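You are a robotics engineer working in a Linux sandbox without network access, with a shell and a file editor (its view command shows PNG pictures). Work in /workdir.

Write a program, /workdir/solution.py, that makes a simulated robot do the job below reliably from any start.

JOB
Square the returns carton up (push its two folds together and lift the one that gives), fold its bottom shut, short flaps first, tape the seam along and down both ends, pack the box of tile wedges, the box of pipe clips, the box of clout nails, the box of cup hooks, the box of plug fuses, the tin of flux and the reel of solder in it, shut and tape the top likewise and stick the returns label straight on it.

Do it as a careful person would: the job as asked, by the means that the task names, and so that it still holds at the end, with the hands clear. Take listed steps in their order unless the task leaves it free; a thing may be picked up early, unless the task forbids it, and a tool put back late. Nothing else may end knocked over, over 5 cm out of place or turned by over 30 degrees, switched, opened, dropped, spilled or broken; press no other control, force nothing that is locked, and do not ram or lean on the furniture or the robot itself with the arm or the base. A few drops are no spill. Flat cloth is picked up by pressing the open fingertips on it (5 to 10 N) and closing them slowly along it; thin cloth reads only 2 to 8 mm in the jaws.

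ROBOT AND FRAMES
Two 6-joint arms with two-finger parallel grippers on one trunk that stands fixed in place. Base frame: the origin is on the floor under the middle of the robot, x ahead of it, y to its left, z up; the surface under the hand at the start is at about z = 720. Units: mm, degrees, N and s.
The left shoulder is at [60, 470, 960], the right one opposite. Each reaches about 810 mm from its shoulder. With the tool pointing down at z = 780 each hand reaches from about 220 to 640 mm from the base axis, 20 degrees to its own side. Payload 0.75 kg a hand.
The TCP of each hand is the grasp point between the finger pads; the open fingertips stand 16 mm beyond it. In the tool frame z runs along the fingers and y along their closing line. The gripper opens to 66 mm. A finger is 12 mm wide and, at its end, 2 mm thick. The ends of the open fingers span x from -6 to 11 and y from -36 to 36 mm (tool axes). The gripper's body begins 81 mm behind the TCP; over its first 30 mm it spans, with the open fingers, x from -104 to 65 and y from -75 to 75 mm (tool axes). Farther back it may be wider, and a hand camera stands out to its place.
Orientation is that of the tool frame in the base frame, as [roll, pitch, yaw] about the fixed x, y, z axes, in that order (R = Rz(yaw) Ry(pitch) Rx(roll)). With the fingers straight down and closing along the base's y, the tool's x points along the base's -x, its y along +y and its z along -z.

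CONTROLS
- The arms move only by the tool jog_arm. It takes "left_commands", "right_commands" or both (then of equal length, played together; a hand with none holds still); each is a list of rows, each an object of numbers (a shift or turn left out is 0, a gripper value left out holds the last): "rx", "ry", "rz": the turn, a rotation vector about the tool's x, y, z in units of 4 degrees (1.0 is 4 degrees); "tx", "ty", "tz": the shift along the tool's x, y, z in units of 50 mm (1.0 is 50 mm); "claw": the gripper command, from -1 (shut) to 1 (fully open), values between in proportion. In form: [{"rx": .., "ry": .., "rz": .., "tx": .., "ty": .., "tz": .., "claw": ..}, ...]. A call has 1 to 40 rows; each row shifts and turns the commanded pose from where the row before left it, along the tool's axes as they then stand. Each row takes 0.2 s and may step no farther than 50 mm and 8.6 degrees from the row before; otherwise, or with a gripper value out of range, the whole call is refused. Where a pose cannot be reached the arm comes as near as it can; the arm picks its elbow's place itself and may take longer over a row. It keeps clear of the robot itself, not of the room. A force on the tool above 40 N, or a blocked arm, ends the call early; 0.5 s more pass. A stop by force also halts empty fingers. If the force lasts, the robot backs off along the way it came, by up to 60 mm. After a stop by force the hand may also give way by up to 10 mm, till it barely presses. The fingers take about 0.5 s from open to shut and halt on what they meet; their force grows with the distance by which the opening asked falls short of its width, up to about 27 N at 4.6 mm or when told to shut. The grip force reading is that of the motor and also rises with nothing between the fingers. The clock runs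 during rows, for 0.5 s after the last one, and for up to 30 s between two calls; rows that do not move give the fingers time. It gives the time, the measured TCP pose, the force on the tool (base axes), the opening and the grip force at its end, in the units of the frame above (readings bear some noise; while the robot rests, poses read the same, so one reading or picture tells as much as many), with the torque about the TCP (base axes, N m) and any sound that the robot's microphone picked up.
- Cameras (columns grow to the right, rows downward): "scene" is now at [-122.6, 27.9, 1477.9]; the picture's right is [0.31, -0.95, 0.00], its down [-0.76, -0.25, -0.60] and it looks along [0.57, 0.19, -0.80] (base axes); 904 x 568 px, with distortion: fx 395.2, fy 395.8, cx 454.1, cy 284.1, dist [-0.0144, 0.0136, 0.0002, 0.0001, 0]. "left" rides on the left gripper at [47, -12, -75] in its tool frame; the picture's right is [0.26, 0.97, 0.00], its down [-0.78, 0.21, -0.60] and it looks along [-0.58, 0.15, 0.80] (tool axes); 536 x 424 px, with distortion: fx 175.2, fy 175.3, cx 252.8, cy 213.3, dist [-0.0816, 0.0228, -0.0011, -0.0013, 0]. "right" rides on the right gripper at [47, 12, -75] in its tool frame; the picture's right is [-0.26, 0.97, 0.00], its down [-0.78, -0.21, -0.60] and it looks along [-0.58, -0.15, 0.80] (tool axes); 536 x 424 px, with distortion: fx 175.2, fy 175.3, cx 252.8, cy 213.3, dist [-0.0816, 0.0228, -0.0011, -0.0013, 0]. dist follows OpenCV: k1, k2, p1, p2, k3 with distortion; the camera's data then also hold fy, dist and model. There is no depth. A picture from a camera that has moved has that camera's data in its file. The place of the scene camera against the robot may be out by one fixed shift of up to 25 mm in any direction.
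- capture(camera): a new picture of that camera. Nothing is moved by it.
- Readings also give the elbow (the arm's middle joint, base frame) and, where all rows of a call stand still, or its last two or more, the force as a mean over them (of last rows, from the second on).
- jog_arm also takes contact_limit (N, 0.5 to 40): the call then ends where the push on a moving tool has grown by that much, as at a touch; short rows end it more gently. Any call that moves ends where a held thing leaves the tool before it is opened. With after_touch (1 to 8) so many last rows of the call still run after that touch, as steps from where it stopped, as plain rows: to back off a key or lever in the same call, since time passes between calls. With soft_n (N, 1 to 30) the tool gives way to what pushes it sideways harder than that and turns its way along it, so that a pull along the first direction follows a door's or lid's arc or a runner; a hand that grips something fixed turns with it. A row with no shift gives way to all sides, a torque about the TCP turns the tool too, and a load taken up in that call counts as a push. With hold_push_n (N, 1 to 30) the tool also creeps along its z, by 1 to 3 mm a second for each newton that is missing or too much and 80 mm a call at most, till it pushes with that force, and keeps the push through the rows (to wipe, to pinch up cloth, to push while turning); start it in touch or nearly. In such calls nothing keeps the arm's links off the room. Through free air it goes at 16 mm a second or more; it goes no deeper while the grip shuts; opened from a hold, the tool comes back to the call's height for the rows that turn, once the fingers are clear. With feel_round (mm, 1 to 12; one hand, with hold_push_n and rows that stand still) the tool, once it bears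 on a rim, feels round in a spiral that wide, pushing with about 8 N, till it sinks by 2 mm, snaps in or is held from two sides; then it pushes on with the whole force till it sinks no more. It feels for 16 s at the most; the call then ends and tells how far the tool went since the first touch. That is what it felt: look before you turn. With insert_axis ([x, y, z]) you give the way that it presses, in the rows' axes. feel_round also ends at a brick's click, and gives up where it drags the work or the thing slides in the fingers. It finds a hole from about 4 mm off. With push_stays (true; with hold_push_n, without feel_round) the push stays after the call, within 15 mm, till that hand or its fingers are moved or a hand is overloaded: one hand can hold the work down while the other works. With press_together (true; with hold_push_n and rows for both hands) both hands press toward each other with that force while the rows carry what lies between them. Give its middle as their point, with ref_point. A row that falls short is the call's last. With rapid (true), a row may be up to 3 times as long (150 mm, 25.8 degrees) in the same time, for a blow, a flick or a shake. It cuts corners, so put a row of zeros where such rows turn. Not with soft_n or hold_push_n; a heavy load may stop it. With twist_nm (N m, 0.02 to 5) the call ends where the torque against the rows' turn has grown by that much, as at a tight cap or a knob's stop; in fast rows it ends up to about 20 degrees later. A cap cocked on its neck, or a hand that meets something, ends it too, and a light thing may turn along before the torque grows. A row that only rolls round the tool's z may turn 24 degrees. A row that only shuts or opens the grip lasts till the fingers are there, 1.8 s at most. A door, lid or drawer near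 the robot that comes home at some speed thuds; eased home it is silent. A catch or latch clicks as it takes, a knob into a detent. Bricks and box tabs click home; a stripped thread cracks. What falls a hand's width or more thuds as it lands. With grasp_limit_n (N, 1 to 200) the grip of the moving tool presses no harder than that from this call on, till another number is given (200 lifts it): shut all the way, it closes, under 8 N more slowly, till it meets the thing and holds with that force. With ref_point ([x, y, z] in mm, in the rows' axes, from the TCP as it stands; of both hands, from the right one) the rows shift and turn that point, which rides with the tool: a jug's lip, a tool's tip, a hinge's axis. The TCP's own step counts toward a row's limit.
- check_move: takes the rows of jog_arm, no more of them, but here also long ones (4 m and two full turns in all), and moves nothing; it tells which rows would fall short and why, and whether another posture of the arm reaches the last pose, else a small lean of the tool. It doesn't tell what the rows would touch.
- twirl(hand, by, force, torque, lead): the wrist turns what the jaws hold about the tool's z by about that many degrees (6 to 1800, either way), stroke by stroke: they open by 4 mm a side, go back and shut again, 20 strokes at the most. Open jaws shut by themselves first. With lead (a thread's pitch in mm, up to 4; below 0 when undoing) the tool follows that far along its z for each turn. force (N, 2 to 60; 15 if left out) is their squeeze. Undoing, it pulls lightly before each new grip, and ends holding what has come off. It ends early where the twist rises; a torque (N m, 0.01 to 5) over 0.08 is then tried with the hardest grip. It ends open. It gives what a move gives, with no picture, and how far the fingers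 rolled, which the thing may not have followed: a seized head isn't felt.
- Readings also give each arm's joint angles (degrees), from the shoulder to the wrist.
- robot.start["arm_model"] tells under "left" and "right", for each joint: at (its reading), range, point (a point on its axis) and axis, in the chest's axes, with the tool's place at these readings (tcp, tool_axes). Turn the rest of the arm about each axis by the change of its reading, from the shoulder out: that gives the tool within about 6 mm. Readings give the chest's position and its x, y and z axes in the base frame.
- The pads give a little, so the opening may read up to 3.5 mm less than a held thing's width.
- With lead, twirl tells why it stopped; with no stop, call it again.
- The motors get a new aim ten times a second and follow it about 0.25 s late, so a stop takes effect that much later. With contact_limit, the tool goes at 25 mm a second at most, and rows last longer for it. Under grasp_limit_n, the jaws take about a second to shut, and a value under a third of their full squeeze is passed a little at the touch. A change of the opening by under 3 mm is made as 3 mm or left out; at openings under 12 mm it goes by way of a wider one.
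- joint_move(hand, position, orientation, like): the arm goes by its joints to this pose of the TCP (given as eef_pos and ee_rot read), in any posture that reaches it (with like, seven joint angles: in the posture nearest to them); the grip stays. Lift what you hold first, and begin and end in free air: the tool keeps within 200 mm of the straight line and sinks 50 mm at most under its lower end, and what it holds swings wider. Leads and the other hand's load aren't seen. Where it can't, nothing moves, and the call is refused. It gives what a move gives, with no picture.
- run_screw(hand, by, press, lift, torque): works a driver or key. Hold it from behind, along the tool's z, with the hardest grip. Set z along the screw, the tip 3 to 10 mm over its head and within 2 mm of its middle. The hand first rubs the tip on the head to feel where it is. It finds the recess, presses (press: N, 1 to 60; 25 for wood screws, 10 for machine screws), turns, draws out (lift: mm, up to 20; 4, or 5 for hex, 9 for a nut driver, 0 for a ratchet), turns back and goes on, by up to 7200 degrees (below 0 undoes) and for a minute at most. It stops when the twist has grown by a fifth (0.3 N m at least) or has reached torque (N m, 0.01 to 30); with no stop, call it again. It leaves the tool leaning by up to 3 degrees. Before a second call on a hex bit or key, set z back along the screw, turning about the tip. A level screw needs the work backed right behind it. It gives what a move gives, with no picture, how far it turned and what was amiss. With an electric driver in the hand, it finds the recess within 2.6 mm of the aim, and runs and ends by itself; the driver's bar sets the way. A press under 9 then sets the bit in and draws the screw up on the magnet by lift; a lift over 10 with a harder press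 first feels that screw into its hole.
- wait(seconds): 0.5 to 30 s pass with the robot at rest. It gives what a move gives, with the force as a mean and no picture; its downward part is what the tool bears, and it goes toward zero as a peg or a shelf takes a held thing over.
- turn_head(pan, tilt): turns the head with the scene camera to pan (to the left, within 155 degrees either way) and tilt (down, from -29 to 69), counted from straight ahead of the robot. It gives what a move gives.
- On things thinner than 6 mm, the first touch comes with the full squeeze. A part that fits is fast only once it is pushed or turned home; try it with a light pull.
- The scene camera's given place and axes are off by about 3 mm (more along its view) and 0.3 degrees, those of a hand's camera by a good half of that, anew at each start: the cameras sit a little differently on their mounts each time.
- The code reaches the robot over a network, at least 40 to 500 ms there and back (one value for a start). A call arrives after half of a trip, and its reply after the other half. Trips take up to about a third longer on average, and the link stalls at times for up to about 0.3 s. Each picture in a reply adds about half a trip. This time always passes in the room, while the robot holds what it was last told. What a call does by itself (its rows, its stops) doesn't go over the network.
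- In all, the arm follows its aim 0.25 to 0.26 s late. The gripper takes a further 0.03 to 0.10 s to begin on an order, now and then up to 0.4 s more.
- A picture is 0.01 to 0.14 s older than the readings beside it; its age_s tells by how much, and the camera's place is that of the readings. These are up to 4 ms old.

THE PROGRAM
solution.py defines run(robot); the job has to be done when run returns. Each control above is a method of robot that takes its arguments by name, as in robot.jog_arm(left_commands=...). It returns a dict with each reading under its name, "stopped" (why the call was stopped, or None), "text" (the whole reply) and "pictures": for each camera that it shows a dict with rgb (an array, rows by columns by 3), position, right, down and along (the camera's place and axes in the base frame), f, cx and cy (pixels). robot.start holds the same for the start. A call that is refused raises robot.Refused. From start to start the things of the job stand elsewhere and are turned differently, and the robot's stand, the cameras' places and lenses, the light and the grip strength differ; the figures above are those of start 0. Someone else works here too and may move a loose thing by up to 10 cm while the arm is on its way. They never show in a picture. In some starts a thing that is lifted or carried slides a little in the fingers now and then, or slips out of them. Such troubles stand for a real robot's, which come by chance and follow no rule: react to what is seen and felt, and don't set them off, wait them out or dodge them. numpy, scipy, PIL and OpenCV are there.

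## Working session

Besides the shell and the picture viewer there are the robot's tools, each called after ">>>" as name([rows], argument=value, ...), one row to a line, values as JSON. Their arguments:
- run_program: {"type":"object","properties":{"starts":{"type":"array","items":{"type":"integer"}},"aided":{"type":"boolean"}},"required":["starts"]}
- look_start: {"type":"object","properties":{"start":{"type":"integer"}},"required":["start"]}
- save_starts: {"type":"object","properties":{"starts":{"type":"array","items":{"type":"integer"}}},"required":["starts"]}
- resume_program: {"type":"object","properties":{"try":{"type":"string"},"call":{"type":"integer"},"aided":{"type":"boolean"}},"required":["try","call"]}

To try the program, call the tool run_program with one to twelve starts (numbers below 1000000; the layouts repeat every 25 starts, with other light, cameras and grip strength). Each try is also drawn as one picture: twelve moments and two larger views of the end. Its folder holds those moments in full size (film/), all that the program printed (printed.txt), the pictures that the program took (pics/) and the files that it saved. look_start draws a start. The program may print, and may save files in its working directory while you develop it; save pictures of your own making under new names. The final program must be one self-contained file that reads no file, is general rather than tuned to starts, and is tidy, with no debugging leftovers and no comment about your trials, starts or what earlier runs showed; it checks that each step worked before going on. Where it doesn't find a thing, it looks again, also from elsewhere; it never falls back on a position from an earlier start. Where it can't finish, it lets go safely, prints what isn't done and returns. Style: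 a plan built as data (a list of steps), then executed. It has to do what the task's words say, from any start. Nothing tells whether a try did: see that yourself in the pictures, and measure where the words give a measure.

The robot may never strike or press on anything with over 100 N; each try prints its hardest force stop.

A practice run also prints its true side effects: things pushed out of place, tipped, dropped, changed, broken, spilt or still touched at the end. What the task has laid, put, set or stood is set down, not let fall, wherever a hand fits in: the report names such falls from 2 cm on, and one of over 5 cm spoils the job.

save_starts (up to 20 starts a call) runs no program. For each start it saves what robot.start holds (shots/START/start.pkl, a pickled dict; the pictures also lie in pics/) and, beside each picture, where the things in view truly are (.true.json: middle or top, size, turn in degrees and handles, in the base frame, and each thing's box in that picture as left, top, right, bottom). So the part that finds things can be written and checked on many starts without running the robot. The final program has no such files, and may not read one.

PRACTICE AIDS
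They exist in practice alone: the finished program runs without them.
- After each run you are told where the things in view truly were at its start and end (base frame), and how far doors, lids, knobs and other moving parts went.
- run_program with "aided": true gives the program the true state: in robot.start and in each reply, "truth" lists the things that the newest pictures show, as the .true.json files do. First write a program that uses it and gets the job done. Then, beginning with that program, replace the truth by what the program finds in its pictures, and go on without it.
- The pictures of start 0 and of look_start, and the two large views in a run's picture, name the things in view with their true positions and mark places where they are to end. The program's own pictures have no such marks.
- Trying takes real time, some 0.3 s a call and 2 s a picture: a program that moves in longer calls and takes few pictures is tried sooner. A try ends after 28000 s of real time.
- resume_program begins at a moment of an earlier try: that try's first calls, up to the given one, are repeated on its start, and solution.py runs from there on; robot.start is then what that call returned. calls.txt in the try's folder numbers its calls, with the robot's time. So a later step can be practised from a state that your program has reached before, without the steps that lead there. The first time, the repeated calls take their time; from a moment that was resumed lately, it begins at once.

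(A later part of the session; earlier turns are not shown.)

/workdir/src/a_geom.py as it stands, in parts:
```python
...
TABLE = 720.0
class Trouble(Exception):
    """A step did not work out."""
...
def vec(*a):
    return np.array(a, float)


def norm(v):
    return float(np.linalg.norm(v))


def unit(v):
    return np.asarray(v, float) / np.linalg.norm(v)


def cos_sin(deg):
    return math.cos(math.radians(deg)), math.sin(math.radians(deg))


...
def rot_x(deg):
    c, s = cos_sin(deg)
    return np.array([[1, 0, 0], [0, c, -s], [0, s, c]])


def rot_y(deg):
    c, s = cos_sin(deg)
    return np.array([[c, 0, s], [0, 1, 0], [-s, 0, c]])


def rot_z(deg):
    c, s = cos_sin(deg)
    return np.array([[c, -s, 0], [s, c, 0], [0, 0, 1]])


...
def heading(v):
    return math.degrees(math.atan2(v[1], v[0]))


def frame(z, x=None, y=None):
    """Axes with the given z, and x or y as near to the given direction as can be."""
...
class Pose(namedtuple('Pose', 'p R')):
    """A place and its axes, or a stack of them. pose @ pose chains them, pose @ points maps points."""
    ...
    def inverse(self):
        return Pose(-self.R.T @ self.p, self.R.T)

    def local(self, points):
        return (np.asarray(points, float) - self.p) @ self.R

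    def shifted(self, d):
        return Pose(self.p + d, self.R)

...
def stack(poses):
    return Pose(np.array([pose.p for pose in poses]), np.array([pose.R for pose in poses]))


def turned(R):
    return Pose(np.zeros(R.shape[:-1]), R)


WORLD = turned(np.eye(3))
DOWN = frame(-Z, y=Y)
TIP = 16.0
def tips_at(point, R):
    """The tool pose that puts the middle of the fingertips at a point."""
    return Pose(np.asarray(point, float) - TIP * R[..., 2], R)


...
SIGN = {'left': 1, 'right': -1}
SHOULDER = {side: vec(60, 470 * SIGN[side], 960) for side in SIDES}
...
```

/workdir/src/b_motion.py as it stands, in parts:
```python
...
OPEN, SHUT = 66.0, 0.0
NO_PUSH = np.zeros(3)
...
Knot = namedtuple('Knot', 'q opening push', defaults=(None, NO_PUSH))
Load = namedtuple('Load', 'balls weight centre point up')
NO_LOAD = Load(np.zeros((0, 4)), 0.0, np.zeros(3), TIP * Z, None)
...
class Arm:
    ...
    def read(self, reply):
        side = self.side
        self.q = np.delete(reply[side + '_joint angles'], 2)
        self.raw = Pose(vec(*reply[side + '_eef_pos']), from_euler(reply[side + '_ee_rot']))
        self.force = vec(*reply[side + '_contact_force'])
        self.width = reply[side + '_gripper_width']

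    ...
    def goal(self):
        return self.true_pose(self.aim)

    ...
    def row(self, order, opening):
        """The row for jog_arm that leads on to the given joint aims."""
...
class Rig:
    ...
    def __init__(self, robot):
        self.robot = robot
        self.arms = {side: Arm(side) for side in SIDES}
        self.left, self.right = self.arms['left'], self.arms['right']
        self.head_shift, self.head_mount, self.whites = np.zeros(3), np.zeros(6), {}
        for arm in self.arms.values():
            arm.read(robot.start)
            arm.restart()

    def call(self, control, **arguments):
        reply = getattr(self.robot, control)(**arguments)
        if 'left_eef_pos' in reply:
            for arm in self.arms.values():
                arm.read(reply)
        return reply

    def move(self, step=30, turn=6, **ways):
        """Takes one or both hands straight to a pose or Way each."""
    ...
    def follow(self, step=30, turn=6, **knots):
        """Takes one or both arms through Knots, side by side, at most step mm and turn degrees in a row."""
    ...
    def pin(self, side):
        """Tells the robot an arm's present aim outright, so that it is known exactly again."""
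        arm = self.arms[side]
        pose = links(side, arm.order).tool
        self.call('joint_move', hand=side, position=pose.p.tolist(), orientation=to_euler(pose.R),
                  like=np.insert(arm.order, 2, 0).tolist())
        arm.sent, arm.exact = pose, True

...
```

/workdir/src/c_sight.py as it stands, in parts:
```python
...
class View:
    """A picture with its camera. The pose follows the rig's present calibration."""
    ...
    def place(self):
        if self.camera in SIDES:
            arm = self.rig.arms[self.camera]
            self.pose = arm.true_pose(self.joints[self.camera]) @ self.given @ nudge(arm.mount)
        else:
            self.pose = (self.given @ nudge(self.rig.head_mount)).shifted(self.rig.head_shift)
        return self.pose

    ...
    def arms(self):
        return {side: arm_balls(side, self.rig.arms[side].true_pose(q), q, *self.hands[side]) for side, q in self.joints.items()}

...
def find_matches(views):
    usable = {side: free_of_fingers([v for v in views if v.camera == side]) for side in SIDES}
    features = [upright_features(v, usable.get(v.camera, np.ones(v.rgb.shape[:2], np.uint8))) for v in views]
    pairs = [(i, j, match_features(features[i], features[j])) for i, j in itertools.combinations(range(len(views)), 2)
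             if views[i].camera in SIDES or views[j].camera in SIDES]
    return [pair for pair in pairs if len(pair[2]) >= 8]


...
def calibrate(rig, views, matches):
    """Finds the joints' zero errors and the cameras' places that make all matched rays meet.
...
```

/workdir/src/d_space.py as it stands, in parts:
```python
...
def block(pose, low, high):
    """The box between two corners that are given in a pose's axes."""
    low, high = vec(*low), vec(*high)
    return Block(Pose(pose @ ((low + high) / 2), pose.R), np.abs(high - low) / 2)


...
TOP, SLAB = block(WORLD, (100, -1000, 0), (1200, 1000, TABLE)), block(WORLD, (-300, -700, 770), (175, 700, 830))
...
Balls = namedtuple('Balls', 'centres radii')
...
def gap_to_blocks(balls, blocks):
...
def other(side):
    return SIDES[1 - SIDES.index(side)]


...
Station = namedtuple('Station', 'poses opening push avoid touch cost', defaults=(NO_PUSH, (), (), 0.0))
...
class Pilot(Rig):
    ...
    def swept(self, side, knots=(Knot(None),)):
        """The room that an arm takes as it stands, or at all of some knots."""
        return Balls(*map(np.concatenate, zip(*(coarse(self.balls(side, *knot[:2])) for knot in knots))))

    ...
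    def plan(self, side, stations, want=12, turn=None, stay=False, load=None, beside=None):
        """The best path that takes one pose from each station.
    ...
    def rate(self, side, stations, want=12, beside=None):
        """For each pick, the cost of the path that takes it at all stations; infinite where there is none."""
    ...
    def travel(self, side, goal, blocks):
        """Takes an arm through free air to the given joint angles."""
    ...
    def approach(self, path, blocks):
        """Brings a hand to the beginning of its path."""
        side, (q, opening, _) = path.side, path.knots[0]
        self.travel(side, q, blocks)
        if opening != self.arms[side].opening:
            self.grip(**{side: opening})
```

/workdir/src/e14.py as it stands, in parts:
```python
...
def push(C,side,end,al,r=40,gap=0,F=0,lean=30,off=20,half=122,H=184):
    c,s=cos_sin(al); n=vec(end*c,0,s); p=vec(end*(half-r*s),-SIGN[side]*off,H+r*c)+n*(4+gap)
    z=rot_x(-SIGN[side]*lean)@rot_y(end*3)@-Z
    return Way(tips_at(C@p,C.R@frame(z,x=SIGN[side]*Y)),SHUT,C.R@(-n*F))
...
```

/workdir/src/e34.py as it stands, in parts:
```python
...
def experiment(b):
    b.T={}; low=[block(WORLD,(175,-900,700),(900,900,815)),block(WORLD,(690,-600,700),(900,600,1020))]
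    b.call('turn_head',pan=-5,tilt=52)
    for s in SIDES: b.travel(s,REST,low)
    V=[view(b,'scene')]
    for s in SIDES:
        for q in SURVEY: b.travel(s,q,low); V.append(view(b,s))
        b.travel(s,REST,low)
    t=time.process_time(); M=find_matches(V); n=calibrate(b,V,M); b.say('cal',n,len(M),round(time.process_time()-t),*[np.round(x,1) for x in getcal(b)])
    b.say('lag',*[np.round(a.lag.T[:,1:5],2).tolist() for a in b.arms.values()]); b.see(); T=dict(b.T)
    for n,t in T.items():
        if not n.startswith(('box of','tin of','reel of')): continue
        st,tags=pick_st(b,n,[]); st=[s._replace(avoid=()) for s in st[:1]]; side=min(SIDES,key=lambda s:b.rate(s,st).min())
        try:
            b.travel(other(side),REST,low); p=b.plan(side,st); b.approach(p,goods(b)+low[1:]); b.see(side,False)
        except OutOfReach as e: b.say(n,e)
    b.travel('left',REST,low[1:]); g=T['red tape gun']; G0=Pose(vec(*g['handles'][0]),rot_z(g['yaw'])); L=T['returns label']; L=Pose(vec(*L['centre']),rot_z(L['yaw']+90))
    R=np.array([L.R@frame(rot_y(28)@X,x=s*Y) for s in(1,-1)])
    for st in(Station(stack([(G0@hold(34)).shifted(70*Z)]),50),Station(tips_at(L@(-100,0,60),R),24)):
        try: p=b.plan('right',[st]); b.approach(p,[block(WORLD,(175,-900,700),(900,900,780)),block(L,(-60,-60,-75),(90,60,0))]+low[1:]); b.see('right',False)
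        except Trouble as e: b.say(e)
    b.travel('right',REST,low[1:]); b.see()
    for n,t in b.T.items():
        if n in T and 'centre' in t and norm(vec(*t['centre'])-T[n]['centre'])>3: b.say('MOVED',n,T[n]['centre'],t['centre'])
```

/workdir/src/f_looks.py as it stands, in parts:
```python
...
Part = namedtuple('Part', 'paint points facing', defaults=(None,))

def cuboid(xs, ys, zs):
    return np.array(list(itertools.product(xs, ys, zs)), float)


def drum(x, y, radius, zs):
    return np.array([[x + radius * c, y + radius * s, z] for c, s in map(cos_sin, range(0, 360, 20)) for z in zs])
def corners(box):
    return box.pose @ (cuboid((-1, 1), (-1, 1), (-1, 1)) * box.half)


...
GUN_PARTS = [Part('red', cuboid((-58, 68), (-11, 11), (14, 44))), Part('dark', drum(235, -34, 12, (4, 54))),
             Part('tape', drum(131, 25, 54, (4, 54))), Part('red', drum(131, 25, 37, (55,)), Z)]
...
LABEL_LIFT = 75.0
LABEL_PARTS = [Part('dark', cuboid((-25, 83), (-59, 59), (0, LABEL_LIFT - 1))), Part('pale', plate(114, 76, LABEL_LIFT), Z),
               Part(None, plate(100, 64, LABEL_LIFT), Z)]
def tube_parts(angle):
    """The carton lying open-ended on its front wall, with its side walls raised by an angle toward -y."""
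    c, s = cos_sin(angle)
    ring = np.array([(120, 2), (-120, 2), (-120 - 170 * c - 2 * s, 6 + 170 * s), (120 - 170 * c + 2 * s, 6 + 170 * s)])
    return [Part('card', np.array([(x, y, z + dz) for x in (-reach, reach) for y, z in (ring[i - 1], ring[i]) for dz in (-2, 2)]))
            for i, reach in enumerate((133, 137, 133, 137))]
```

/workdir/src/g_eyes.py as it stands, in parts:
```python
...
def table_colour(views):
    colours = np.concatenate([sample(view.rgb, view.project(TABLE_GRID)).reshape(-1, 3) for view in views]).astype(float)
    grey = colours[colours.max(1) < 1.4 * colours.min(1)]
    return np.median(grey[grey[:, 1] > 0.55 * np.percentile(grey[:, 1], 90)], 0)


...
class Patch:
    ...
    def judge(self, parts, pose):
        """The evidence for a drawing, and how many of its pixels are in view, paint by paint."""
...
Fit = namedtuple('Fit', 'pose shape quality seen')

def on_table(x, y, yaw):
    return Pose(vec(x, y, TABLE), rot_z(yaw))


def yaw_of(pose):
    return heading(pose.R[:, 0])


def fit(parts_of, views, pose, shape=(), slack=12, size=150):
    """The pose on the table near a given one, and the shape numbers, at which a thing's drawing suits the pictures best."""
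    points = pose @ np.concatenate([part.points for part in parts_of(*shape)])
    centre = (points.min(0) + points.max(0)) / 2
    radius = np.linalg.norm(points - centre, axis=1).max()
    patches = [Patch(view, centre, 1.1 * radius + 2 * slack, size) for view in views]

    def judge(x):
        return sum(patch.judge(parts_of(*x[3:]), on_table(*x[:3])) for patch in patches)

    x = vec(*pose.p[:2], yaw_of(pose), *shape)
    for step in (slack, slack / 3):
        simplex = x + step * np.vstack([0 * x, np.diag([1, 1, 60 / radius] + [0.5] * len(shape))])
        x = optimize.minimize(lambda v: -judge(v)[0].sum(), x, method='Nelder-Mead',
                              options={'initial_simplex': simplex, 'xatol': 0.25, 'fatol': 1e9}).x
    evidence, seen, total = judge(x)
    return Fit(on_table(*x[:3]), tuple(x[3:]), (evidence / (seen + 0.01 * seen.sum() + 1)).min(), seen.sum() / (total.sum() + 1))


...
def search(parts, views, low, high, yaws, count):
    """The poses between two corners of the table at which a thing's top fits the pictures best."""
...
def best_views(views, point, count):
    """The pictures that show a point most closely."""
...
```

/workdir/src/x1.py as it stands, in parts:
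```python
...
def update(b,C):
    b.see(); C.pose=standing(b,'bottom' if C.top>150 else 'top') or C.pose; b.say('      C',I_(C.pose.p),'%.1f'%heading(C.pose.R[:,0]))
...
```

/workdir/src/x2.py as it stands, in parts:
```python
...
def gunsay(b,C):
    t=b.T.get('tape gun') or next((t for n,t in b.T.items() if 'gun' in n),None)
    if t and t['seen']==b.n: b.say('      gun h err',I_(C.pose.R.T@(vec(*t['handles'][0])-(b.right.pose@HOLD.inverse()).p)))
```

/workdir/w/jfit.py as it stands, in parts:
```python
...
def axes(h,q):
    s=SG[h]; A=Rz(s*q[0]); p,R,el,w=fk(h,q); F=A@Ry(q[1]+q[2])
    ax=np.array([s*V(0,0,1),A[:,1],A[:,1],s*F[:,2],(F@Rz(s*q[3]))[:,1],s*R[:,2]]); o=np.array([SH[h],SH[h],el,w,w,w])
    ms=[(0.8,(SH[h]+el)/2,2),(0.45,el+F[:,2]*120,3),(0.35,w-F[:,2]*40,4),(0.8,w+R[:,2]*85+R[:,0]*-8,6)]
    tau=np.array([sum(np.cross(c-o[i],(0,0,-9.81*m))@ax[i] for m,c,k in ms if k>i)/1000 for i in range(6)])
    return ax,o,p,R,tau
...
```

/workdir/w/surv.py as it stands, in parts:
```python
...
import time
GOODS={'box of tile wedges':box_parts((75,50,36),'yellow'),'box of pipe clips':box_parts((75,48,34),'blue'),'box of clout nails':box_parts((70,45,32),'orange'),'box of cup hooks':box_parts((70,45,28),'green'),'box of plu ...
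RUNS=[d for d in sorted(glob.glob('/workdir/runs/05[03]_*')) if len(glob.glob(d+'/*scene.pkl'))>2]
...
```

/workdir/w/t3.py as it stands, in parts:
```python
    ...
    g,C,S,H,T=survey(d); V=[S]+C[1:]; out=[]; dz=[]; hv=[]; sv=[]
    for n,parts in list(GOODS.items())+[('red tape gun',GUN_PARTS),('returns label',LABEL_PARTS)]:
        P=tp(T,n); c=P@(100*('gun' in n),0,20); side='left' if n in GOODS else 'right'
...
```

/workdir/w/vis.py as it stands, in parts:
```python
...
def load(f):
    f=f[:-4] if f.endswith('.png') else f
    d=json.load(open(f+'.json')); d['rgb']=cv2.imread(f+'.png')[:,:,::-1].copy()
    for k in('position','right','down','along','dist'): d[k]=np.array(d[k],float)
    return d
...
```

```bash
cd /workdir; mkdir -p old; mv src/e[0-9]*.py src/kin.py src/mot0.py src/x2.py src/x1.py old/ 2>/dev/null; cp src/dev.py old/dev.py
python3 - <<'P'
import re
def sub(f,a,b):
    s=open(f).read(); assert s.count(a)==1,(f,a,s.count(a)); open(f,'w').write(s.replace(a,b))
# fit relative to the given pose
sub('src/g_eyes.py','''    """The pose on the table near a given one, and the shape numbers, at which a thing's drawing suits the pictures best."""''',
'''    """The pose in a given one's level, and the shape numbers, at which a thing's drawing suits the pictures best."""''')
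sub('src/g_eyes.py','''    def judge(x):
        return sum(patch.judge(parts_of(*x[3:]), on_table(*x[:3])) for patch in patches)

    x = vec(*pose.p[:2], yaw_of(pose), *shape)
''','''    def judge(x):
        return sum(patch.judge(parts_of(*x[3:]), pose @ slid(*x[:3])) for patch in patches)

    x = vec(0, 0, 0, *shape)
''')
sub('src/g_eyes.py','''    return Fit(on_table(*x[:3]), tuple(x[3:]), (evidence / (seen + 0.01 * seen.sum() + 1)).min(), seen.sum() / (total.sum() + 1))
''','''    quality = (evidence / (seen + 0.01 * seen.sum() + 1)).min()
    return Fit(pose @ slid(*x[:3]), tuple(x[3:]), quality, seen.sum() / (total.sum() + 1))
''')
sub('src/g_eyes.py','''def on_table(x, y, yaw):
    return Pose(vec(x, y, TABLE), rot_z(yaw))


def yaw_of(pose):
    return heading(pose.R[:, 0])


''','')
sub('src/a_geom.py','''WORLD = turned(np.eye(3))
''','''def slid(x, y, yaw):
    return Pose(vec(x, y, 0), rot_z(yaw))


def on_table(x, y, yaw):
    return Pose(vec(x, y, TABLE), rot_z(yaw))


def yaw_of(pose):
    return heading(pose.R[:, 0])


def family(*ranges):
    """Every way of taking one value from each range, as rows."""
    return np.array(list(itertools.product(*ranges)), float)


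WORLD = turned(np.eye(3))
''')
sub('src/f_looks.py','''def cuboid(xs, ys, zs):
    return np.array(list(itertools.product(xs, ys, zs)), float)


''','')
for f in('src/f_looks.py','src/g_eyes.py'):
    s=open(f).read().replace('cuboid(','family('); open(f,'w').write(s)
sub('src/b_motion.py','''        self.head_shift, self.head_mount, self.whites = np.zeros(3), np.zeros(6), {}
''','''        self.head_shift, self.head_mount, self.whites, self.heard = np.zeros(3), np.zeros(6), {}, ''
''')
sub('src/b_motion.py','''                arm.read(reply)
        return reply
''','''                arm.read(reply)
        self.heard += reply.get('heard') or ''
        return reply
''')
P
cat > src/e_carton.py <<'P'


# ---------------------------------------------------------------- the carton

HALF_LENGTH, HALF_WIDTH, BOARD, FLAP = 122.0, 87.0, 4.0, 86.0
BOTTOM_UP, UPRIGHT = 189.0, 105.0
NEAR, FAR, LEFT, RIGHT = 0, 180, -90, 90
SHORT, LONG = (NEAR, FAR), (LEFT, RIGHT)
HALF_TUBE = 137.0


class Tube:
    """The carton lying open-ended on a long wall. Its pose lies under that wall's middle, with x away from the robot.

    The short walls rise by an angle from the right: 0 is flat and 90 square."""

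    def __init__(self, pose, angle):
        self.pose, self.angle = pose, angle

    def hull(self):
        c, s = cos_sin(self.angle)
        return block(self.pose, (-HALF_TUBE, -122 - 170 * max(c, 0), 0), (HALF_TUBE, 122 - 170 * min(c, 0), 10 + 168 * s))


class Carton:
    """The standing carton. Its pose lies on the table under its middle, with x along the seam and toward the robot.

    An upper flap is named by the heading of its wall in those axes. Its fold is 0 upright and 90 shut."""

    def __init__(self, pose, top):
        self.pose, self.top = pose, top
        self.folds = dict.fromkeys(SHORT + LONG, 0.0)

    def hinge(self, flap):
        """Axes in the middle of a flap's crease: x outward, z up."""
        out, height = (HALF_LENGTH, self.top - 6) if flap in SHORT else (HALF_WIDTH, self.top - 2)
        return self.pose @ Pose(rot_z(flap) @ vec(out, 0, height), rot_z(flap))

    def flap(self, flap, fold):
        """Axes of a folded flap: x out of its outer face, z from the crease to its edge."""
        return self.hinge(flap) @ turned(rot_y(-fold))

    def flap_block(self, flap, fold=None):
        half = HALF_WIDTH - 4 if flap in SHORT else HALF_LENGTH - 1
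        return block(self.flap(flap, self.folds[flap] if fold is None else fold), (-2, -half, 0), (2, half, FLAP))

    def walls(self):
        return [block(self.hinge(flap), (-2, -half, -self.top), (2, half, 0))
                for flaps, half in ((SHORT, HALF_WIDTH), (LONG, HALF_LENGTH)) for flap in flaps]

    def blocks(self, but=()):
        return self.walls() + [self.flap_block(flap) for flap in self.folds if flap not in but]

    def body(self, above=0):
        return block(self.pose, (-HALF_LENGTH - 2, -HALF_WIDTH - 2, 0), (HALF_LENGTH + 2, HALF_WIDTH + 2, self.top + above))

    def hull(self):
        return self.body(max(FLAP * max(cos_sin(fold)[0], 0) for fold in self.folds.values()))
P
cat >> src/f_looks.py <<'P'


def carton_parts(top, folds):
    carton = Carton(WORLD, top)
    parts = [Part('card', family((-HALF_LENGTH, HALF_LENGTH), (-HALF_WIDTH, HALF_WIDTH), (0, top - 2)))]
    for flap, fold in folds.items():
        half = HALF_WIDTH - 2 if flap in SHORT else HALF_LENGTH - 1
        parts.append(Part('card', carton.flap(flap, min(fold, 90)) @ family((0,), (-half, half), (0, FLAP - 2))))
    return parts
P
cat > src/h_bench.py <<'P'


# ---------------------------------------------------------------- the things on the table

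class Thing:
    """A thing on the table: its looks, the boxes that it fills, the hand on its side and where to search for it."""

    def __init__(self, name, parts, boxes, side, area, yaws):
        self.name, self.parts, self.boxes, self.side, self.area, self.yaws = name, parts, boxes, side, area, yaws
        self.middle = np.concatenate([part.points for part in parts]).mean(0)
        self.pose = None

    def blocks(self, pose=None):
        return [block(pose or self.pose, low, high) for low, high in self.boxes]


class Ware(Thing):
    """One of the things to pack. Its pose lies under its middle, with x along its length."""

    def __init__(self, name, size, looks, paint):
        self.size, self.round, self.slot = vec(*size), looks is not box_parts, None
        half = self.size / 2 * (0.9 if self.round else 1)
        super().__init__(name, looks(size, paint), [((-half[0], -half[1], 0), (half[0], half[1], size[2]))], 'left',
                         ((170, -340), (780, 520)), range(0, 180, 15))
        self.grip, self.opening = max(size[2] - 20, 9), min(size[1] + 16, OPEN)


WARES = [('box of tile wedges', (75, 50, 36), box_parts, 'yellow'), ('box of pipe clips', (75, 48, 34), box_parts, 'blue'),
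         ('box of clout nails', (70, 45, 32), box_parts, 'orange'), ('box of cup hooks', (70, 45, 28), box_parts, 'green'),
         ('box of plug fuses', (60, 40, 22), box_parts, 'purple'), ('tin of flux', (52, 52, 34), tin_parts, 'red'),
         ('reel of solder', (52, 52, 28), reel_parts, 'dark')]
REST = vec(0, -20, 112, 0, 88, 0)
HAND_CAMERA = vec(47, 0, -75)
POOR = -0.11


class Bench(Pilot):
    """The robot and what it has seen on its table."""

    def __init__(self, robot):
        super().__init__(robot)
        self.wares = [Ware(*row) for row in WARES]
        self.gun = Thing('tape gun', GUN_PARTS, [((-60, -12, 0), (80, 12, 45)), ((76, -30, 0), (188, 80, 56)),
                                                 ((180, -48, 0), (249, 10, 56))],
                         'right', ((140, -700), (640, -160)), range(-48, 49, 6))
        self.label = Thing('returns label', LABEL_PARTS, [((-57, -60, 0), (84, 60, LABEL_LIFT + 1))],
                           'right', ((400, -620), (820, -60)), range(-54, 55, 6))
        self.carton = self.reserved = None
        self.low, self.high = vec(175, -900), vec(700, 900)
        self.unknown = [block(WORLD, (175, -900, TABLE), (900, 900, 815))]
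        self.backdrop = block(WORLD, (690, -600, TABLE), (900, 600, 1020))

    def loose(self, but=None):
        """The wares that lie on the table."""
        return [ware for ware in self.wares if ware.pose and ware.slot is None and ware is not but]

    def fixtures(self, but=None):
        known = [thing for thing in (self.gun, self.label) if thing.pose and thing is not but]
        return [self.backdrop, *self.unknown, *(box for thing in known for box in thing.blocks())]

    def things(self, but=None):
        return self.fixtures(but) + [box for ware in self.loose(but) for box in ware.blocks()]

    def obstacles(self, but=None):
        return self.things(but) + ([self.carton.hull()] if self.carton else [])

    def reach_for(self, *paths):
        for path in paths:
            self.approach(path, self.obstacles())

    def rest(self, *sides):
        for side in sides or SIDES:
            self.travel(side, REST, self.obstacles())
            if not self.arms[side].exact and not self.arms[side].load.weight:
                self.pin(side)

    def capture(self, camera):
        return View(self, camera, self.call('capture', camera=camera)['pictures'][camera])

    def look(self):
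        """A picture of the table with the arms out of the way."""
        self.rest()
        return self.capture('scene')

    def peek(self, side, point, toward=None):
        """A picture of a point from a hand camera near it, if need be from a given side of it."""
        poses = []
        for bearing, slope in family(range(0, 360, 30), (35, 55, 80)):
            back = rot_z(bearing) @ rot_y(-slope) @ X
            if toward is None or back @ toward > 0.45:
                turns = [frame(-back, x=X + 0.01) @ rot_z(roll) @ rot_y(45) for roll in range(0, 360, 30)]
                poses += [Pose(point + 230 * back - R @ HAND_CAMERA, R) for R in turns]
        self.reach_for(self.plan(side, [Station(stack(poses), OPEN, NO_PUSH, self.obstacles() + [TOP])], want=30))
        return self.capture(side)

    def look_round(self):
        """Pictures of the whole table from the head and from the hands."""
        views = [self.look()]
        for x, y in ((250, 300), (250, 120), (520, 300), (540, 60), (540, -160), (280, -300)):
            side = 'left' if y > 0 else 'right'
            try:
                views.append(self.peek(side, vec(x, y, TABLE)))
            except OutOfReach:
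                continue
            self.rest(side)
        return views

    def sight(self, thing, views, pose=None, slack=6, size=110):
        """How a thing suits the best of some pictures, near a pose or else near where it was last seen."""
        pose = pose or thing.pose
        return fit(lambda: thing.parts, best_views(views, pose @ thing.middle, 4), pose, slack=slack, size=size)

    def find(self, thing, views):
        """Searches some pictures for a thing. Tells whether it showed."""
        thing.pose = None
        taken = [box for box in self.obstacles() if box not in self.unknown]
        fits = [self.sight(thing, views, pose, size=60) for pose in search(thing.parts, views, *thing.area, thing.yaws, 10)]
        fits = [f for f in fits if f.seen > 0.3 and f.quality > POOR
                and gap_to_blocks(Balls((f.pose @ thing.middle)[None], np.zeros(1)), taken) > 12]
        if fits:
            thing.pose = self.sight(thing, views, max(fits, key=lambda f: f.quality).pose, slack=4).pose
        return bool(fits)

    def find_again(self, thing, view):
        if not self.find(thing, [view]) and not self.find(thing, self.look_round()):
            raise Trouble(f'the {thing.name} is nowhere to be seen')

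    def review(self, *things):
        """Looks whether the carton and some things, or else all loose wares, are still where they were."""
        view = self.look()
        self.follow_carton(view)
        for thing in things or self.loose():
            seen = thing.pose and self.sight(thing, [view])
            if seen and (seen.seen < 0.6 or self.behind_carton(view, thing)):
                continue
            if not seen or seen.quality < POOR:
                self.find_again(thing, view)
            elif norm(seen.pose.p - thing.pose.p) > 6:
                thing.pose = seen.pose
        return view

    def behind_carton(self, view, thing):
        ends = corners(thing.blocks()[0])
        line = ends + np.linspace(0, 0.35, 30)[:, None, None] * (view.pose.p - ends)
        return gap_to_blocks(Balls(line.reshape(-1, 3), np.zeros(1)), [self.carton.hull()]) < 0

    def check_from_hand(self, thing, side):
        """Refits a thing's pose from the hand that hovers at it; one that has gone is forgotten."""
        seen = self.sight(thing, [self.capture(side)], size=150)
        if seen.quality < POOR - 0.1 or norm(seen.pose.p - thing.pose.p) > 25:
            thing.pose = None
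            raise Trouble(f'the {thing.name} is not where it was')
        thing.pose = seen.pose

    def sight_carton(self, view, pose=None, shaped=False):
        """How the carton suits a picture. With shaped, the long flaps' folds are fitted too."""
        carton = self.carton
        if isinstance(carton, Tube):
            return fit(tube_parts, [view], pose or carton.pose, (carton.angle,), size=260)
        shape = [carton.folds[flap] for flap in LONG] if shaped else ()
        return fit(lambda *folds: carton_parts(carton.top, {**carton.folds, **dict(zip(LONG, folds))}), [view],
                   pose or carton.pose, shape, size=260)

    def follow_carton(self, view, shaped=False):
        """Updates the carton from a picture; it may have been shifted."""
        carton = self.carton
        seen = self.sight_carton(view, shaped=shaped)
        if seen.quality < 0.85:
            tries = [self.sight_carton(view, carton.pose @ slid(*shift, 0), shaped) for shift in family((-60, 60), (-60, 60))]
            seen = max([seen, *tries], key=lambda f: f.quality)
        if seen.quality < 0.6:
            raise Trouble('the carton does not look as it should')
        carton.pose = seen.pose
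        if isinstance(carton, Tube):
            carton.angle = max(seen.shape[0], 2)
        else:
            carton.folds.update(zip(LONG, np.clip(seen.shape, 0, 90)))


# ---------------------------------------------------------------- getting ready

SURVEY = np.array([[25, -10, 145, 70, 45, 15], [-5, -15, 150, 100, 30, -110], [55, 25, 120, 75, -65, -45],
                   [30, -10, 130, 160, 35, 40], [35, 40, 55, 165, -85, 150], [20, 0, 100, 50, 55, 140],
                   [70, 10, 125, -80, 80, 120], [65, 10, 130, -80, 40, 0], [70, 20, 115, -60, 95, -40],
                   [40, 15, 60, -5, 95, 10], [10, 45, 70, 85, 90, -30], [5, -5, 110, -50, 35, -60]], float)


def survey(bench):
    """Calibrates arms and cameras on pictures from many postures, and finds every thing in them."""
    bench.call('turn_head', pan=-5, tilt=52)
    views = [bench.look()]
    for side in SIDES:
        for q in SURVEY:
            bench.travel(side, q, bench.obstacles())
            views.append(bench.capture(side))
        bench.rest(side)
    if calibrate(bench, views, find_matches(views)) < 500:
        raise Trouble('the pictures have too little in common')
    for camera in ('scene', *SIDES):
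        bench.whites[camera] = table_colour([view for view in views if view.camera == camera])
    views[0] = bench.look()
    bench.carton = Tube(search(tube_parts(2), views[:1], (220, -240), (560, 160), range(-40, 41, 5), 1)[0], 2)
    bench.follow_carton(views[0])
    for thing in (bench.label, bench.gun, *bench.wares):
        if not bench.find(thing, [view for view in views if view.camera != other(thing.side)]):
            bench.find_again(thing, views[0])
    level(bench, views)
    spread = np.concatenate([corners(box) for box in bench.obstacles()[1 + len(bench.unknown):]])[:, :2]
    bench.low, bench.high, bench.unknown = spread.min(0), spread.max(0), []
    farthest = max(corners(box)[:, 0].max() for ware in bench.wares for box in ware.blocks())
    bench.backdrop = block(WORLD, (max(farthest + 20, bench.label.pose.p[0] + 20, 660), -600, TABLE), (1000, 600, 1020))


def level(bench, views):
    """Corrects the heights of arms and cameras, so that the wares are seen to stand on the table."""
    close = [view for view in views if view.camera == 'left']
    lift = np.median([fit(lambda up, parts=ware.parts: [part._replace(points=part.points + up * Z) for part in parts],
                          best_views(close, ware.pose @ ware.middle, 7), ware.pose, (0,), slack=6, size=110).shape[0]
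                      for ware in bench.wares])
    for shift in (bench.left.base, bench.right.base, bench.head_shift):
        shift[2] -= np.clip(lift, -8, 8)
    for view in views:
        view.place()
    for thing in (bench.label, bench.gun, *bench.wares):
        thing.pose = bench.sight(thing, [view for view in views if view.camera != other(thing.side)], slack=4).pose


def check_survey(bench):
    bench.review(bench.label, bench.gun, *bench.wares)


def work_sites(bench):
    """Where the carton stands to have its bottom shut, to be packed and to have its top shut."""
    x = bench.low[0] + 125
    packing = on_table(max(x, 345), np.interp(x, (345, 420), (-25, 20)), np.interp(x, (345, 420), (160, 150)))
    return on_table(max(x, 380), -80, 165), packing, on_table(max(x, 412), -55, 152)
P
cat > src/i_wares.py <<'P'


# ---------------------------------------------------------------- handling the wares

LEANS = range(-10, 46, 5)
PLUMB = frame(-Z, x=X)
FLOOR = 2 * BOARD
Grasp = namedtuple('Grasp', 'cost side take give')
Slot = namedtuple('Slot', 'enter x y z')
NO_GRASP = Grasp(math.inf, None, None, None)


def ground(box, margin):
    """Balls that cover the table under a block and a margin round it."""
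    ticks = [np.linspace(-half, half, 2 + int(half / 12)) for half in box.half]
    points = np.unique(np.round((box.pose @ family(*ticks))[:, :2] / 12), axis=0) * 12
    return Balls(np.column_stack([points, np.full(len(points), TABLE + 18)]), np.full(len(points), margin + 6.0))


def joined(*rooms):
    return Balls(*map(np.concatenate, zip(*rooms)))


def room_of(bench, *paths):
    """The room near the table that the arms take on some paths."""
    centres, radii = joined(*(bench.swept(path.side, path.knots) for path in paths))
    low = centres[:, 2] - radii < TABLE + 50
    return Balls(centres[low], radii[low] + 8)


def lies_in(room, ware, pose=None):
    return len(room.radii) > 0 and gap_to_blocks(room, ware.blocks(pose)) < 0


def table_stations(ware, pose, blocks):
    """The way down to a ware on the table, for each lean of the hand and each way of turning it."""
    leans, yaws = family(LEANS, range(0, 360, 15 if ware.round else 180)).T
    R = np.array([pose.R @ rot_z(yaw) @ rot_y(lean) @ PLUMB for lean, yaw in zip(leans, yaws)])
    return [Station(tips_at(pose @ (0, 0, ware.grip + up), R), ware.opening, NO_PUSH, blocks, (), np.abs(leans) / 100)
            for up in (90, 45, 20, 0)]


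def slot_stations(ware, carton, slot):
    """The way down into a slot of the carton, along it and a little up again."""
    leans, tilts, yaws = family(LEANS, range(-24, 25, 4), range(-20, 21, 10) if ware.round else (-4, 0, 4)).T
    R = np.array([carton.pose.R @ rot_z(yaw) @ rot_x(tilt) @ rot_y(lean) @ PLUMB for lean, tilt, yaw in zip(leans, tilts, yaws)])
    tilts = np.radians(np.abs(tilts))
    grip = (ware.grip * np.cos(tilts) + ware.size[1] / 2 * np.sin(tilts))[:, None] * Z
    way = [(slot.enter, z) for z in (205, 150, 100, slot.z + 30, slot.z + 5)] + [(slot.x, slot.z + up) for up in (4, 0, 28)]
    return [Station(tips_at(carton.pose @ (x, slot.y, z) + grip, R), ware.size[1] + 6, NO_PUSH, carton.blocks(), (),
                    tilts + np.abs(yaws) / 100) for x, z in way]


def free_slots(bench, ware):
    """Where a ware may go: two rows of two boxes, pushed to the far end, and on them the small box and the round things.

    That leaves the near end free for bending its flap in."""
    number, before = bench.wares.index(ware), [w for w in bench.wares if w.slot]
    rows = [row for row in (1, -1) if number not in (1, 3, 6) or not bench.wares[number - 1].slot
            or bench.wares[number - 1].slot.y * row < 0]
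    if number < 4:
        return [Slot(*((-45, -55), (32, 9))[number // 2], 38 * row, FLOOR) for row in rows]
    below = {row: [w.size[2] for w in before[:4] if w.slot.y * row > 0] or [34, 32] for row in rows}
    if number == 4:
        return [Slot(-40, -55, 32 * row, FLOOR + below[row][0]) for row in rows]
    return [Slot(0, 0, 32 * row, FLOOR + below[row][-1] + 2) for row in rows]


class Choices:
    """Stations with their cost for one hand, by the hand's lean."""

    def __init__(self, bench, side, stations):
        self.side, self.stations = side, stations
        self.rates = bench.rate(side, stations).reshape(len(LEANS), -1)
        self.best = self.rates.min(1)

    def at(self, lean):
        pick = [lean * self.rates.shape[1] + self.rates[lean].argmin()]
        return [s._replace(poses=Pose(s.poses.p[pick], s.poses.R[pick]), cost=0.0) for s in self.stations]

    def to(self, give):
        """The best grasp that serves both these stations and others."""
        lean = (self.best + give.best).argmin()
        return Grasp(self.best[lean] + give.best[lean], self.side, self.at(lean), give.at(lean))


def cheapest(grasps):
    return min(grasps, key=lambda grasp: grasp.cost, default=NO_GRASP)


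class Packing:
    """The ways of putting a ware into the carton from places on the table."""

    def __init__(self, bench, ware, carton):
        self.bench, self.ware, self.blocks = bench, ware, bench.things(ware) + [carton.body(FLAP)]
        self.gives = [(slot, Choices(bench, side, slot_stations(ware, carton, slot)))
                      for side in SIDES for slot in free_slots(bench, ware)]

    def takes(self, pose):
        return {side: Choices(self.bench, side, table_stations(self.ware, pose, self.blocks)) for side in SIDES}

    def best(self, pose):
        """The best grasp from a pose, and its slot."""
        takes = self.takes(pose)
        return min(((takes[give.side].to(give), slot) for slot, give in self.gives), key=lambda pair: pair[0].cost)


def parking_places(bench, ware, side, room):
    """Poses on the known table that are clear of some room and of other things, the handiest first."""
    spots = family(*(np.arange(a + 28, b - 27, 18) for a, b in zip(bench.low, bench.high)), (TABLE + 18,))
    out = np.linalg.norm(spots[:, :2] - SHOULDER[side][:2], axis=1)
    spots, out = spots[out < 700], out[out < 700]
    poses, outline = [], family((-1, 0, 1), (-1, 1), (0,)) * (ware.size / 2 - 10)
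    for turn in (0,) if ware.round else (0, 30, -30, 60, -60, 90):
        R = np.array([rot_z(heading(spot - SHOULDER[side]) + turn) for spot in spots])
        balls = Balls(spots[:, None] + outline @ R.swapaxes(1, 2), np.full(len(outline), 10.0))
        gap = gap_to_blocks(balls, [*bench.obstacles(ware), block(WORLD, (0, -900, 0), (200, 900, 900))])
        inside = (distance.cdist(balls.centres.reshape(-1, 3), room.centres) < room.radii + 12).any(1)
        free = (gap > 24) & ~inside.reshape(len(spots), -1).any(1)
        worth = np.abs(out - 420) / 3 - np.minimum(gap, 40) + abs(turn) / 3 - spots[:, 1] * SIGN[side] / 8
        poses += [(w, Pose(spot - 18 * Z, axes)) for w, spot, axes in zip(worth[free], spots[free], R[free])]
    return [pose for _, pose in sorted(poses, key=lambda pair: pair[0])]


def park(bench, ware, packing, room):
    """Moves a ware out of some room, to a place from which it can be packed. Tells whether there was a way."""
    blocks, found = bench.obstacles(ware), []
    for side in SIDES:
        take = Choices(bench, side, table_stations(ware, ware.pose, blocks))
        if take.best.min() == math.inf:
            continue
        places = parking_places(bench, ware, side, room)
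        for pose in places[:20] + places[20::max(1, len(places) // 40)]:
            grasp = take.to(Choices(bench, side, table_stations(ware, pose, blocks)))
            cost = grasp.cost < math.inf and grasp.cost + packing.best(pose)[0].cost
            if cost and cost < math.inf:
                found.append((cost + 0.05 * len(found), grasp, pose))
            if len(found) >= 6:
                break
        if found:
            _, grasp, pose = min(found, key=lambda row: row[0])
            convey(bench, ware, grasp, len(grasp.give))
            ware.pose = pose
            bench.review()
            return True
    return False


def drag(bench, ware, room):
    """Draws a ware that is too far off to be gripped nearer, with the fingertips pressed on it. Tells whether it could."""
    plans, radius = [], norm(ware.size[:2]) / 2 - 5
    for side in SIDES:
        out = norm((ware.pose.p - SHOULDER[side])[:2])
        for bearing, length in family(range(0, 360, 15), range(30, 151, 20)):
            shift = length * rot_z(bearing)[:, 0]
            left_over = norm((ware.pose.p + shift - SHOULDER[side])[:2])
            lane = ware.pose @ (0, 0, 18) + np.linspace(0.2, 1, 9)[:, None] * shift
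            lane = Balls(lane, np.full(len(lane), radius))
            if 560 < out < 760 and left_over < out - 25 and gap_to_blocks(lane, bench.fixtures() + [bench.carton.hull()]) > 0:
                blockers = [w for w in bench.loose(ware) if lies_in(lane, w)]
                cost = max(left_over, 580) + length / 5 + 150 * len(blockers) + 40 * lies_in(room, ware, ware.pose.shifted(shift))
                plans.append((cost, side, shift, lane, blockers))
    for _, side, shift, lane, blockers in sorted(plans, key=lambda row: row[0])[:12]:
        R = np.array([rot_z(heading(SHOULDER[side] - ware.pose.p) + yaw) @ rot_y(lean) @ PLUMB @ rot_z(roll)
                      for yaw, lean, roll in family(range(-30, 31, 15), range(10, 61, 10), (0, 90, 270))])
        spot, press = ware.pose @ (0, 0, ware.size[2]) - 8 * unit(shift), 2 * unit(shift) - 5 * Z
        way = [(50 * Z, NO_PUSH), (15 * Z, NO_PUSH), (3 * Z, -5 * Z), (3 * Z + shift / 2, press), (3 * Z + shift, press),
               (15 * Z + shift, NO_PUSH), (50 * Z + shift, NO_PUSH)]
        blocks = [box for box in bench.obstacles(ware) if box is not bench.backdrop]
        try:
            path = bench.plan(side, [Station(tips_at(spot + d, R), SHUT, push, blocks) for d, push in way])
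        except OutOfReach:
            continue
        if blockers:
            return clear(bench, joined(room, lane), blockers)
        bench.rest(other(side))
        bench.reach_for(path)
        bench.follow(7, **{side: path.knots[1:]})
        ware.pose = ware.pose.shifted(shift)
        bench.review()
        return True
    return False


def clear(bench, room, wares):
    """Moves some wares to places outside some room. Tells whether it moved any."""
    site = bench.carton if bench.carton.__class__ is Carton and bench.carton.top == UPRIGHT else None
    site = site or Carton(work_sites(bench)[1], UPRIGHT)
    room = joined(room, bench.reserved)
    for means in (lambda w: park(bench, w, Packing(bench, w, site), room), lambda w: drag(bench, w, room)):
        if any(means(ware) for ware in wares):
            return True
    return False


def make_room(bench, room, also=lambda ware: False):
    """Clears some room of wares, and moves those that a further test names."""
    for _ in range(16):
        wares = [ware for ware in bench.loose() if lies_in(room, ware) or also(ware)]
        if not wares:
            return
        if not clear(bench, room, wares):
            break
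    if any(lies_in(room, ware) for ware in wares):
        raise Trouble('a ware cannot be moved out of the way')


def with_room(bench, planner):
    """The paths that a planner finds among given blocks. Wares that leave it none are moved first."""
    try:
        return planner(bench.things())
    except OutOfReach:
        make_room(bench, room_of(bench, *planner(bench.fixtures())))
        return planner(bench.things())


def convey(bench, ware, grasp, release):
    """Picks a ware up, takes it along a grasp's stations and lets go at the one of that number."""
    side, arm, before = grasp.side, bench.arms[grasp.side], ware.pose
    bench.rest(other(side))
    bench.reach_for(bench.plan(side, grasp.take))
    bench.check_from_hand(ware, side)
    if ware.round:
        ware.pose = Pose(ware.pose.p, before.R)
    change = ware.pose @ before.inverse()
    down = bench.plan(side, [s._replace(poses=change @ s.poses, avoid=()) for s in grasp.take], stay=True).knots
    bench.follow(12, **{side: down})
    bench.grip(**{side: SHUT})
    if not -9 < arm.width - ware.size[1] < 4:
        raise Trouble(f'the grip has missed the {ware.name}')
    outline = ware.pose @ (family((-1, 0, 1), (-1, 1), (0, 2)) * (ware.size / 2 - 10) + 10 * Z)
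    arm.load = Load(np.column_stack([arm.goal.local(outline), np.full(len(outline), 12)]), 1.5, TIP * Z, TIP * Z, None)
    arm.held, ware.pose = (ware, arm.goal.inverse() @ ware.pose), None
    bench.follow(12, **{side: unchanged(down[-2::-1])})
    knots = unchanged(bench.plan(side, grasp.give, load=NO_LOAD).knots)
    bench.travel(side, knots[0].q, bench.obstacles())
    bench.follow(10, **{side: knots[1:release]})
    miss = arm.pose.p - arm.goal.p
    if arm.width < ware.size[1] - 9 or norm(miss) > 16:
        raise Trouble(f'the {ware.name} has not got to its place')
    arm.load, arm.held = NO_LOAD, None
    bench.grip(**{side: ware.size[1] + 8})
    bench.follow(14, **{side: knots[release:] + knots[2::-1]})


def unchanged(knots):
    """Knots that leave the jaws as they are and do not push."""
    return [Knot(knot.q) for knot in knots]


def pack(bench, number):
    ware = bench.wares[number]
    bench.review(*(w for w in bench.wares if w.slot is None))
    for _ in range(5):
        packing = Packing(bench, ware, bench.carton)
        grasp, slot = packing.best(ware.pose)
        if grasp.cost < 6:
            break
        if park(bench, ware, packing, bench.reserved) or grasp.cost == math.inf and free_up(bench, ware):
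            continue
        break
    if grasp.cost == math.inf:
        raise Trouble(f'no hand can bring the {ware.name} into the carton')
    convey(bench, ware, grasp, len(grasp.give) - 1)
    ware.slot = slot


def free_up(bench, ware):
    """Makes a ware easier to take, by moving its neighbours away or else drawing it nearer. Tells whether it could."""
    for side in SIDES:
        try:
            path = bench.plan(side, table_stations(ware, ware.pose, bench.fixtures() + [bench.carton.hull()]), beside=[None])
        except OutOfReach:
            continue
        room = room_of(bench, path)
        if clear(bench, room, [w for w in bench.loose(ware) if lies_in(room, w)]):
            return True
    return drag(bench, ware, bench.reserved)


def check_packed(bench, number):
    ware = bench.wares[number]
    view = bench.review()
    if bench.find(ware, [view]):
        ware.slot = None
        raise Trouble(f'the {ware.name} lies outside the carton')
P
```

```text
(no output)
```

```bash
cd /workdir; wc -l src/*.py; tail -5 src/i_wares.py
```

```text
  205 src/a_geom.py
  219 src/b_motion.py
  175 src/c_sight.py
  244 src/d_space.py
   54 src/dev.py
   58 src/e_carton.py
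   76 src/f_looks.py
  167 src/g_eyes.py
  236 src/h_bench.py
  286 src/i_wares.py
 1720 total
    ware = bench.wares[number]
    view = bench.review()
    if bench.find(ware, [view]):
        ware.slot = None
        raise Trouble(f'the {ware.name} lies outside the carton')
```

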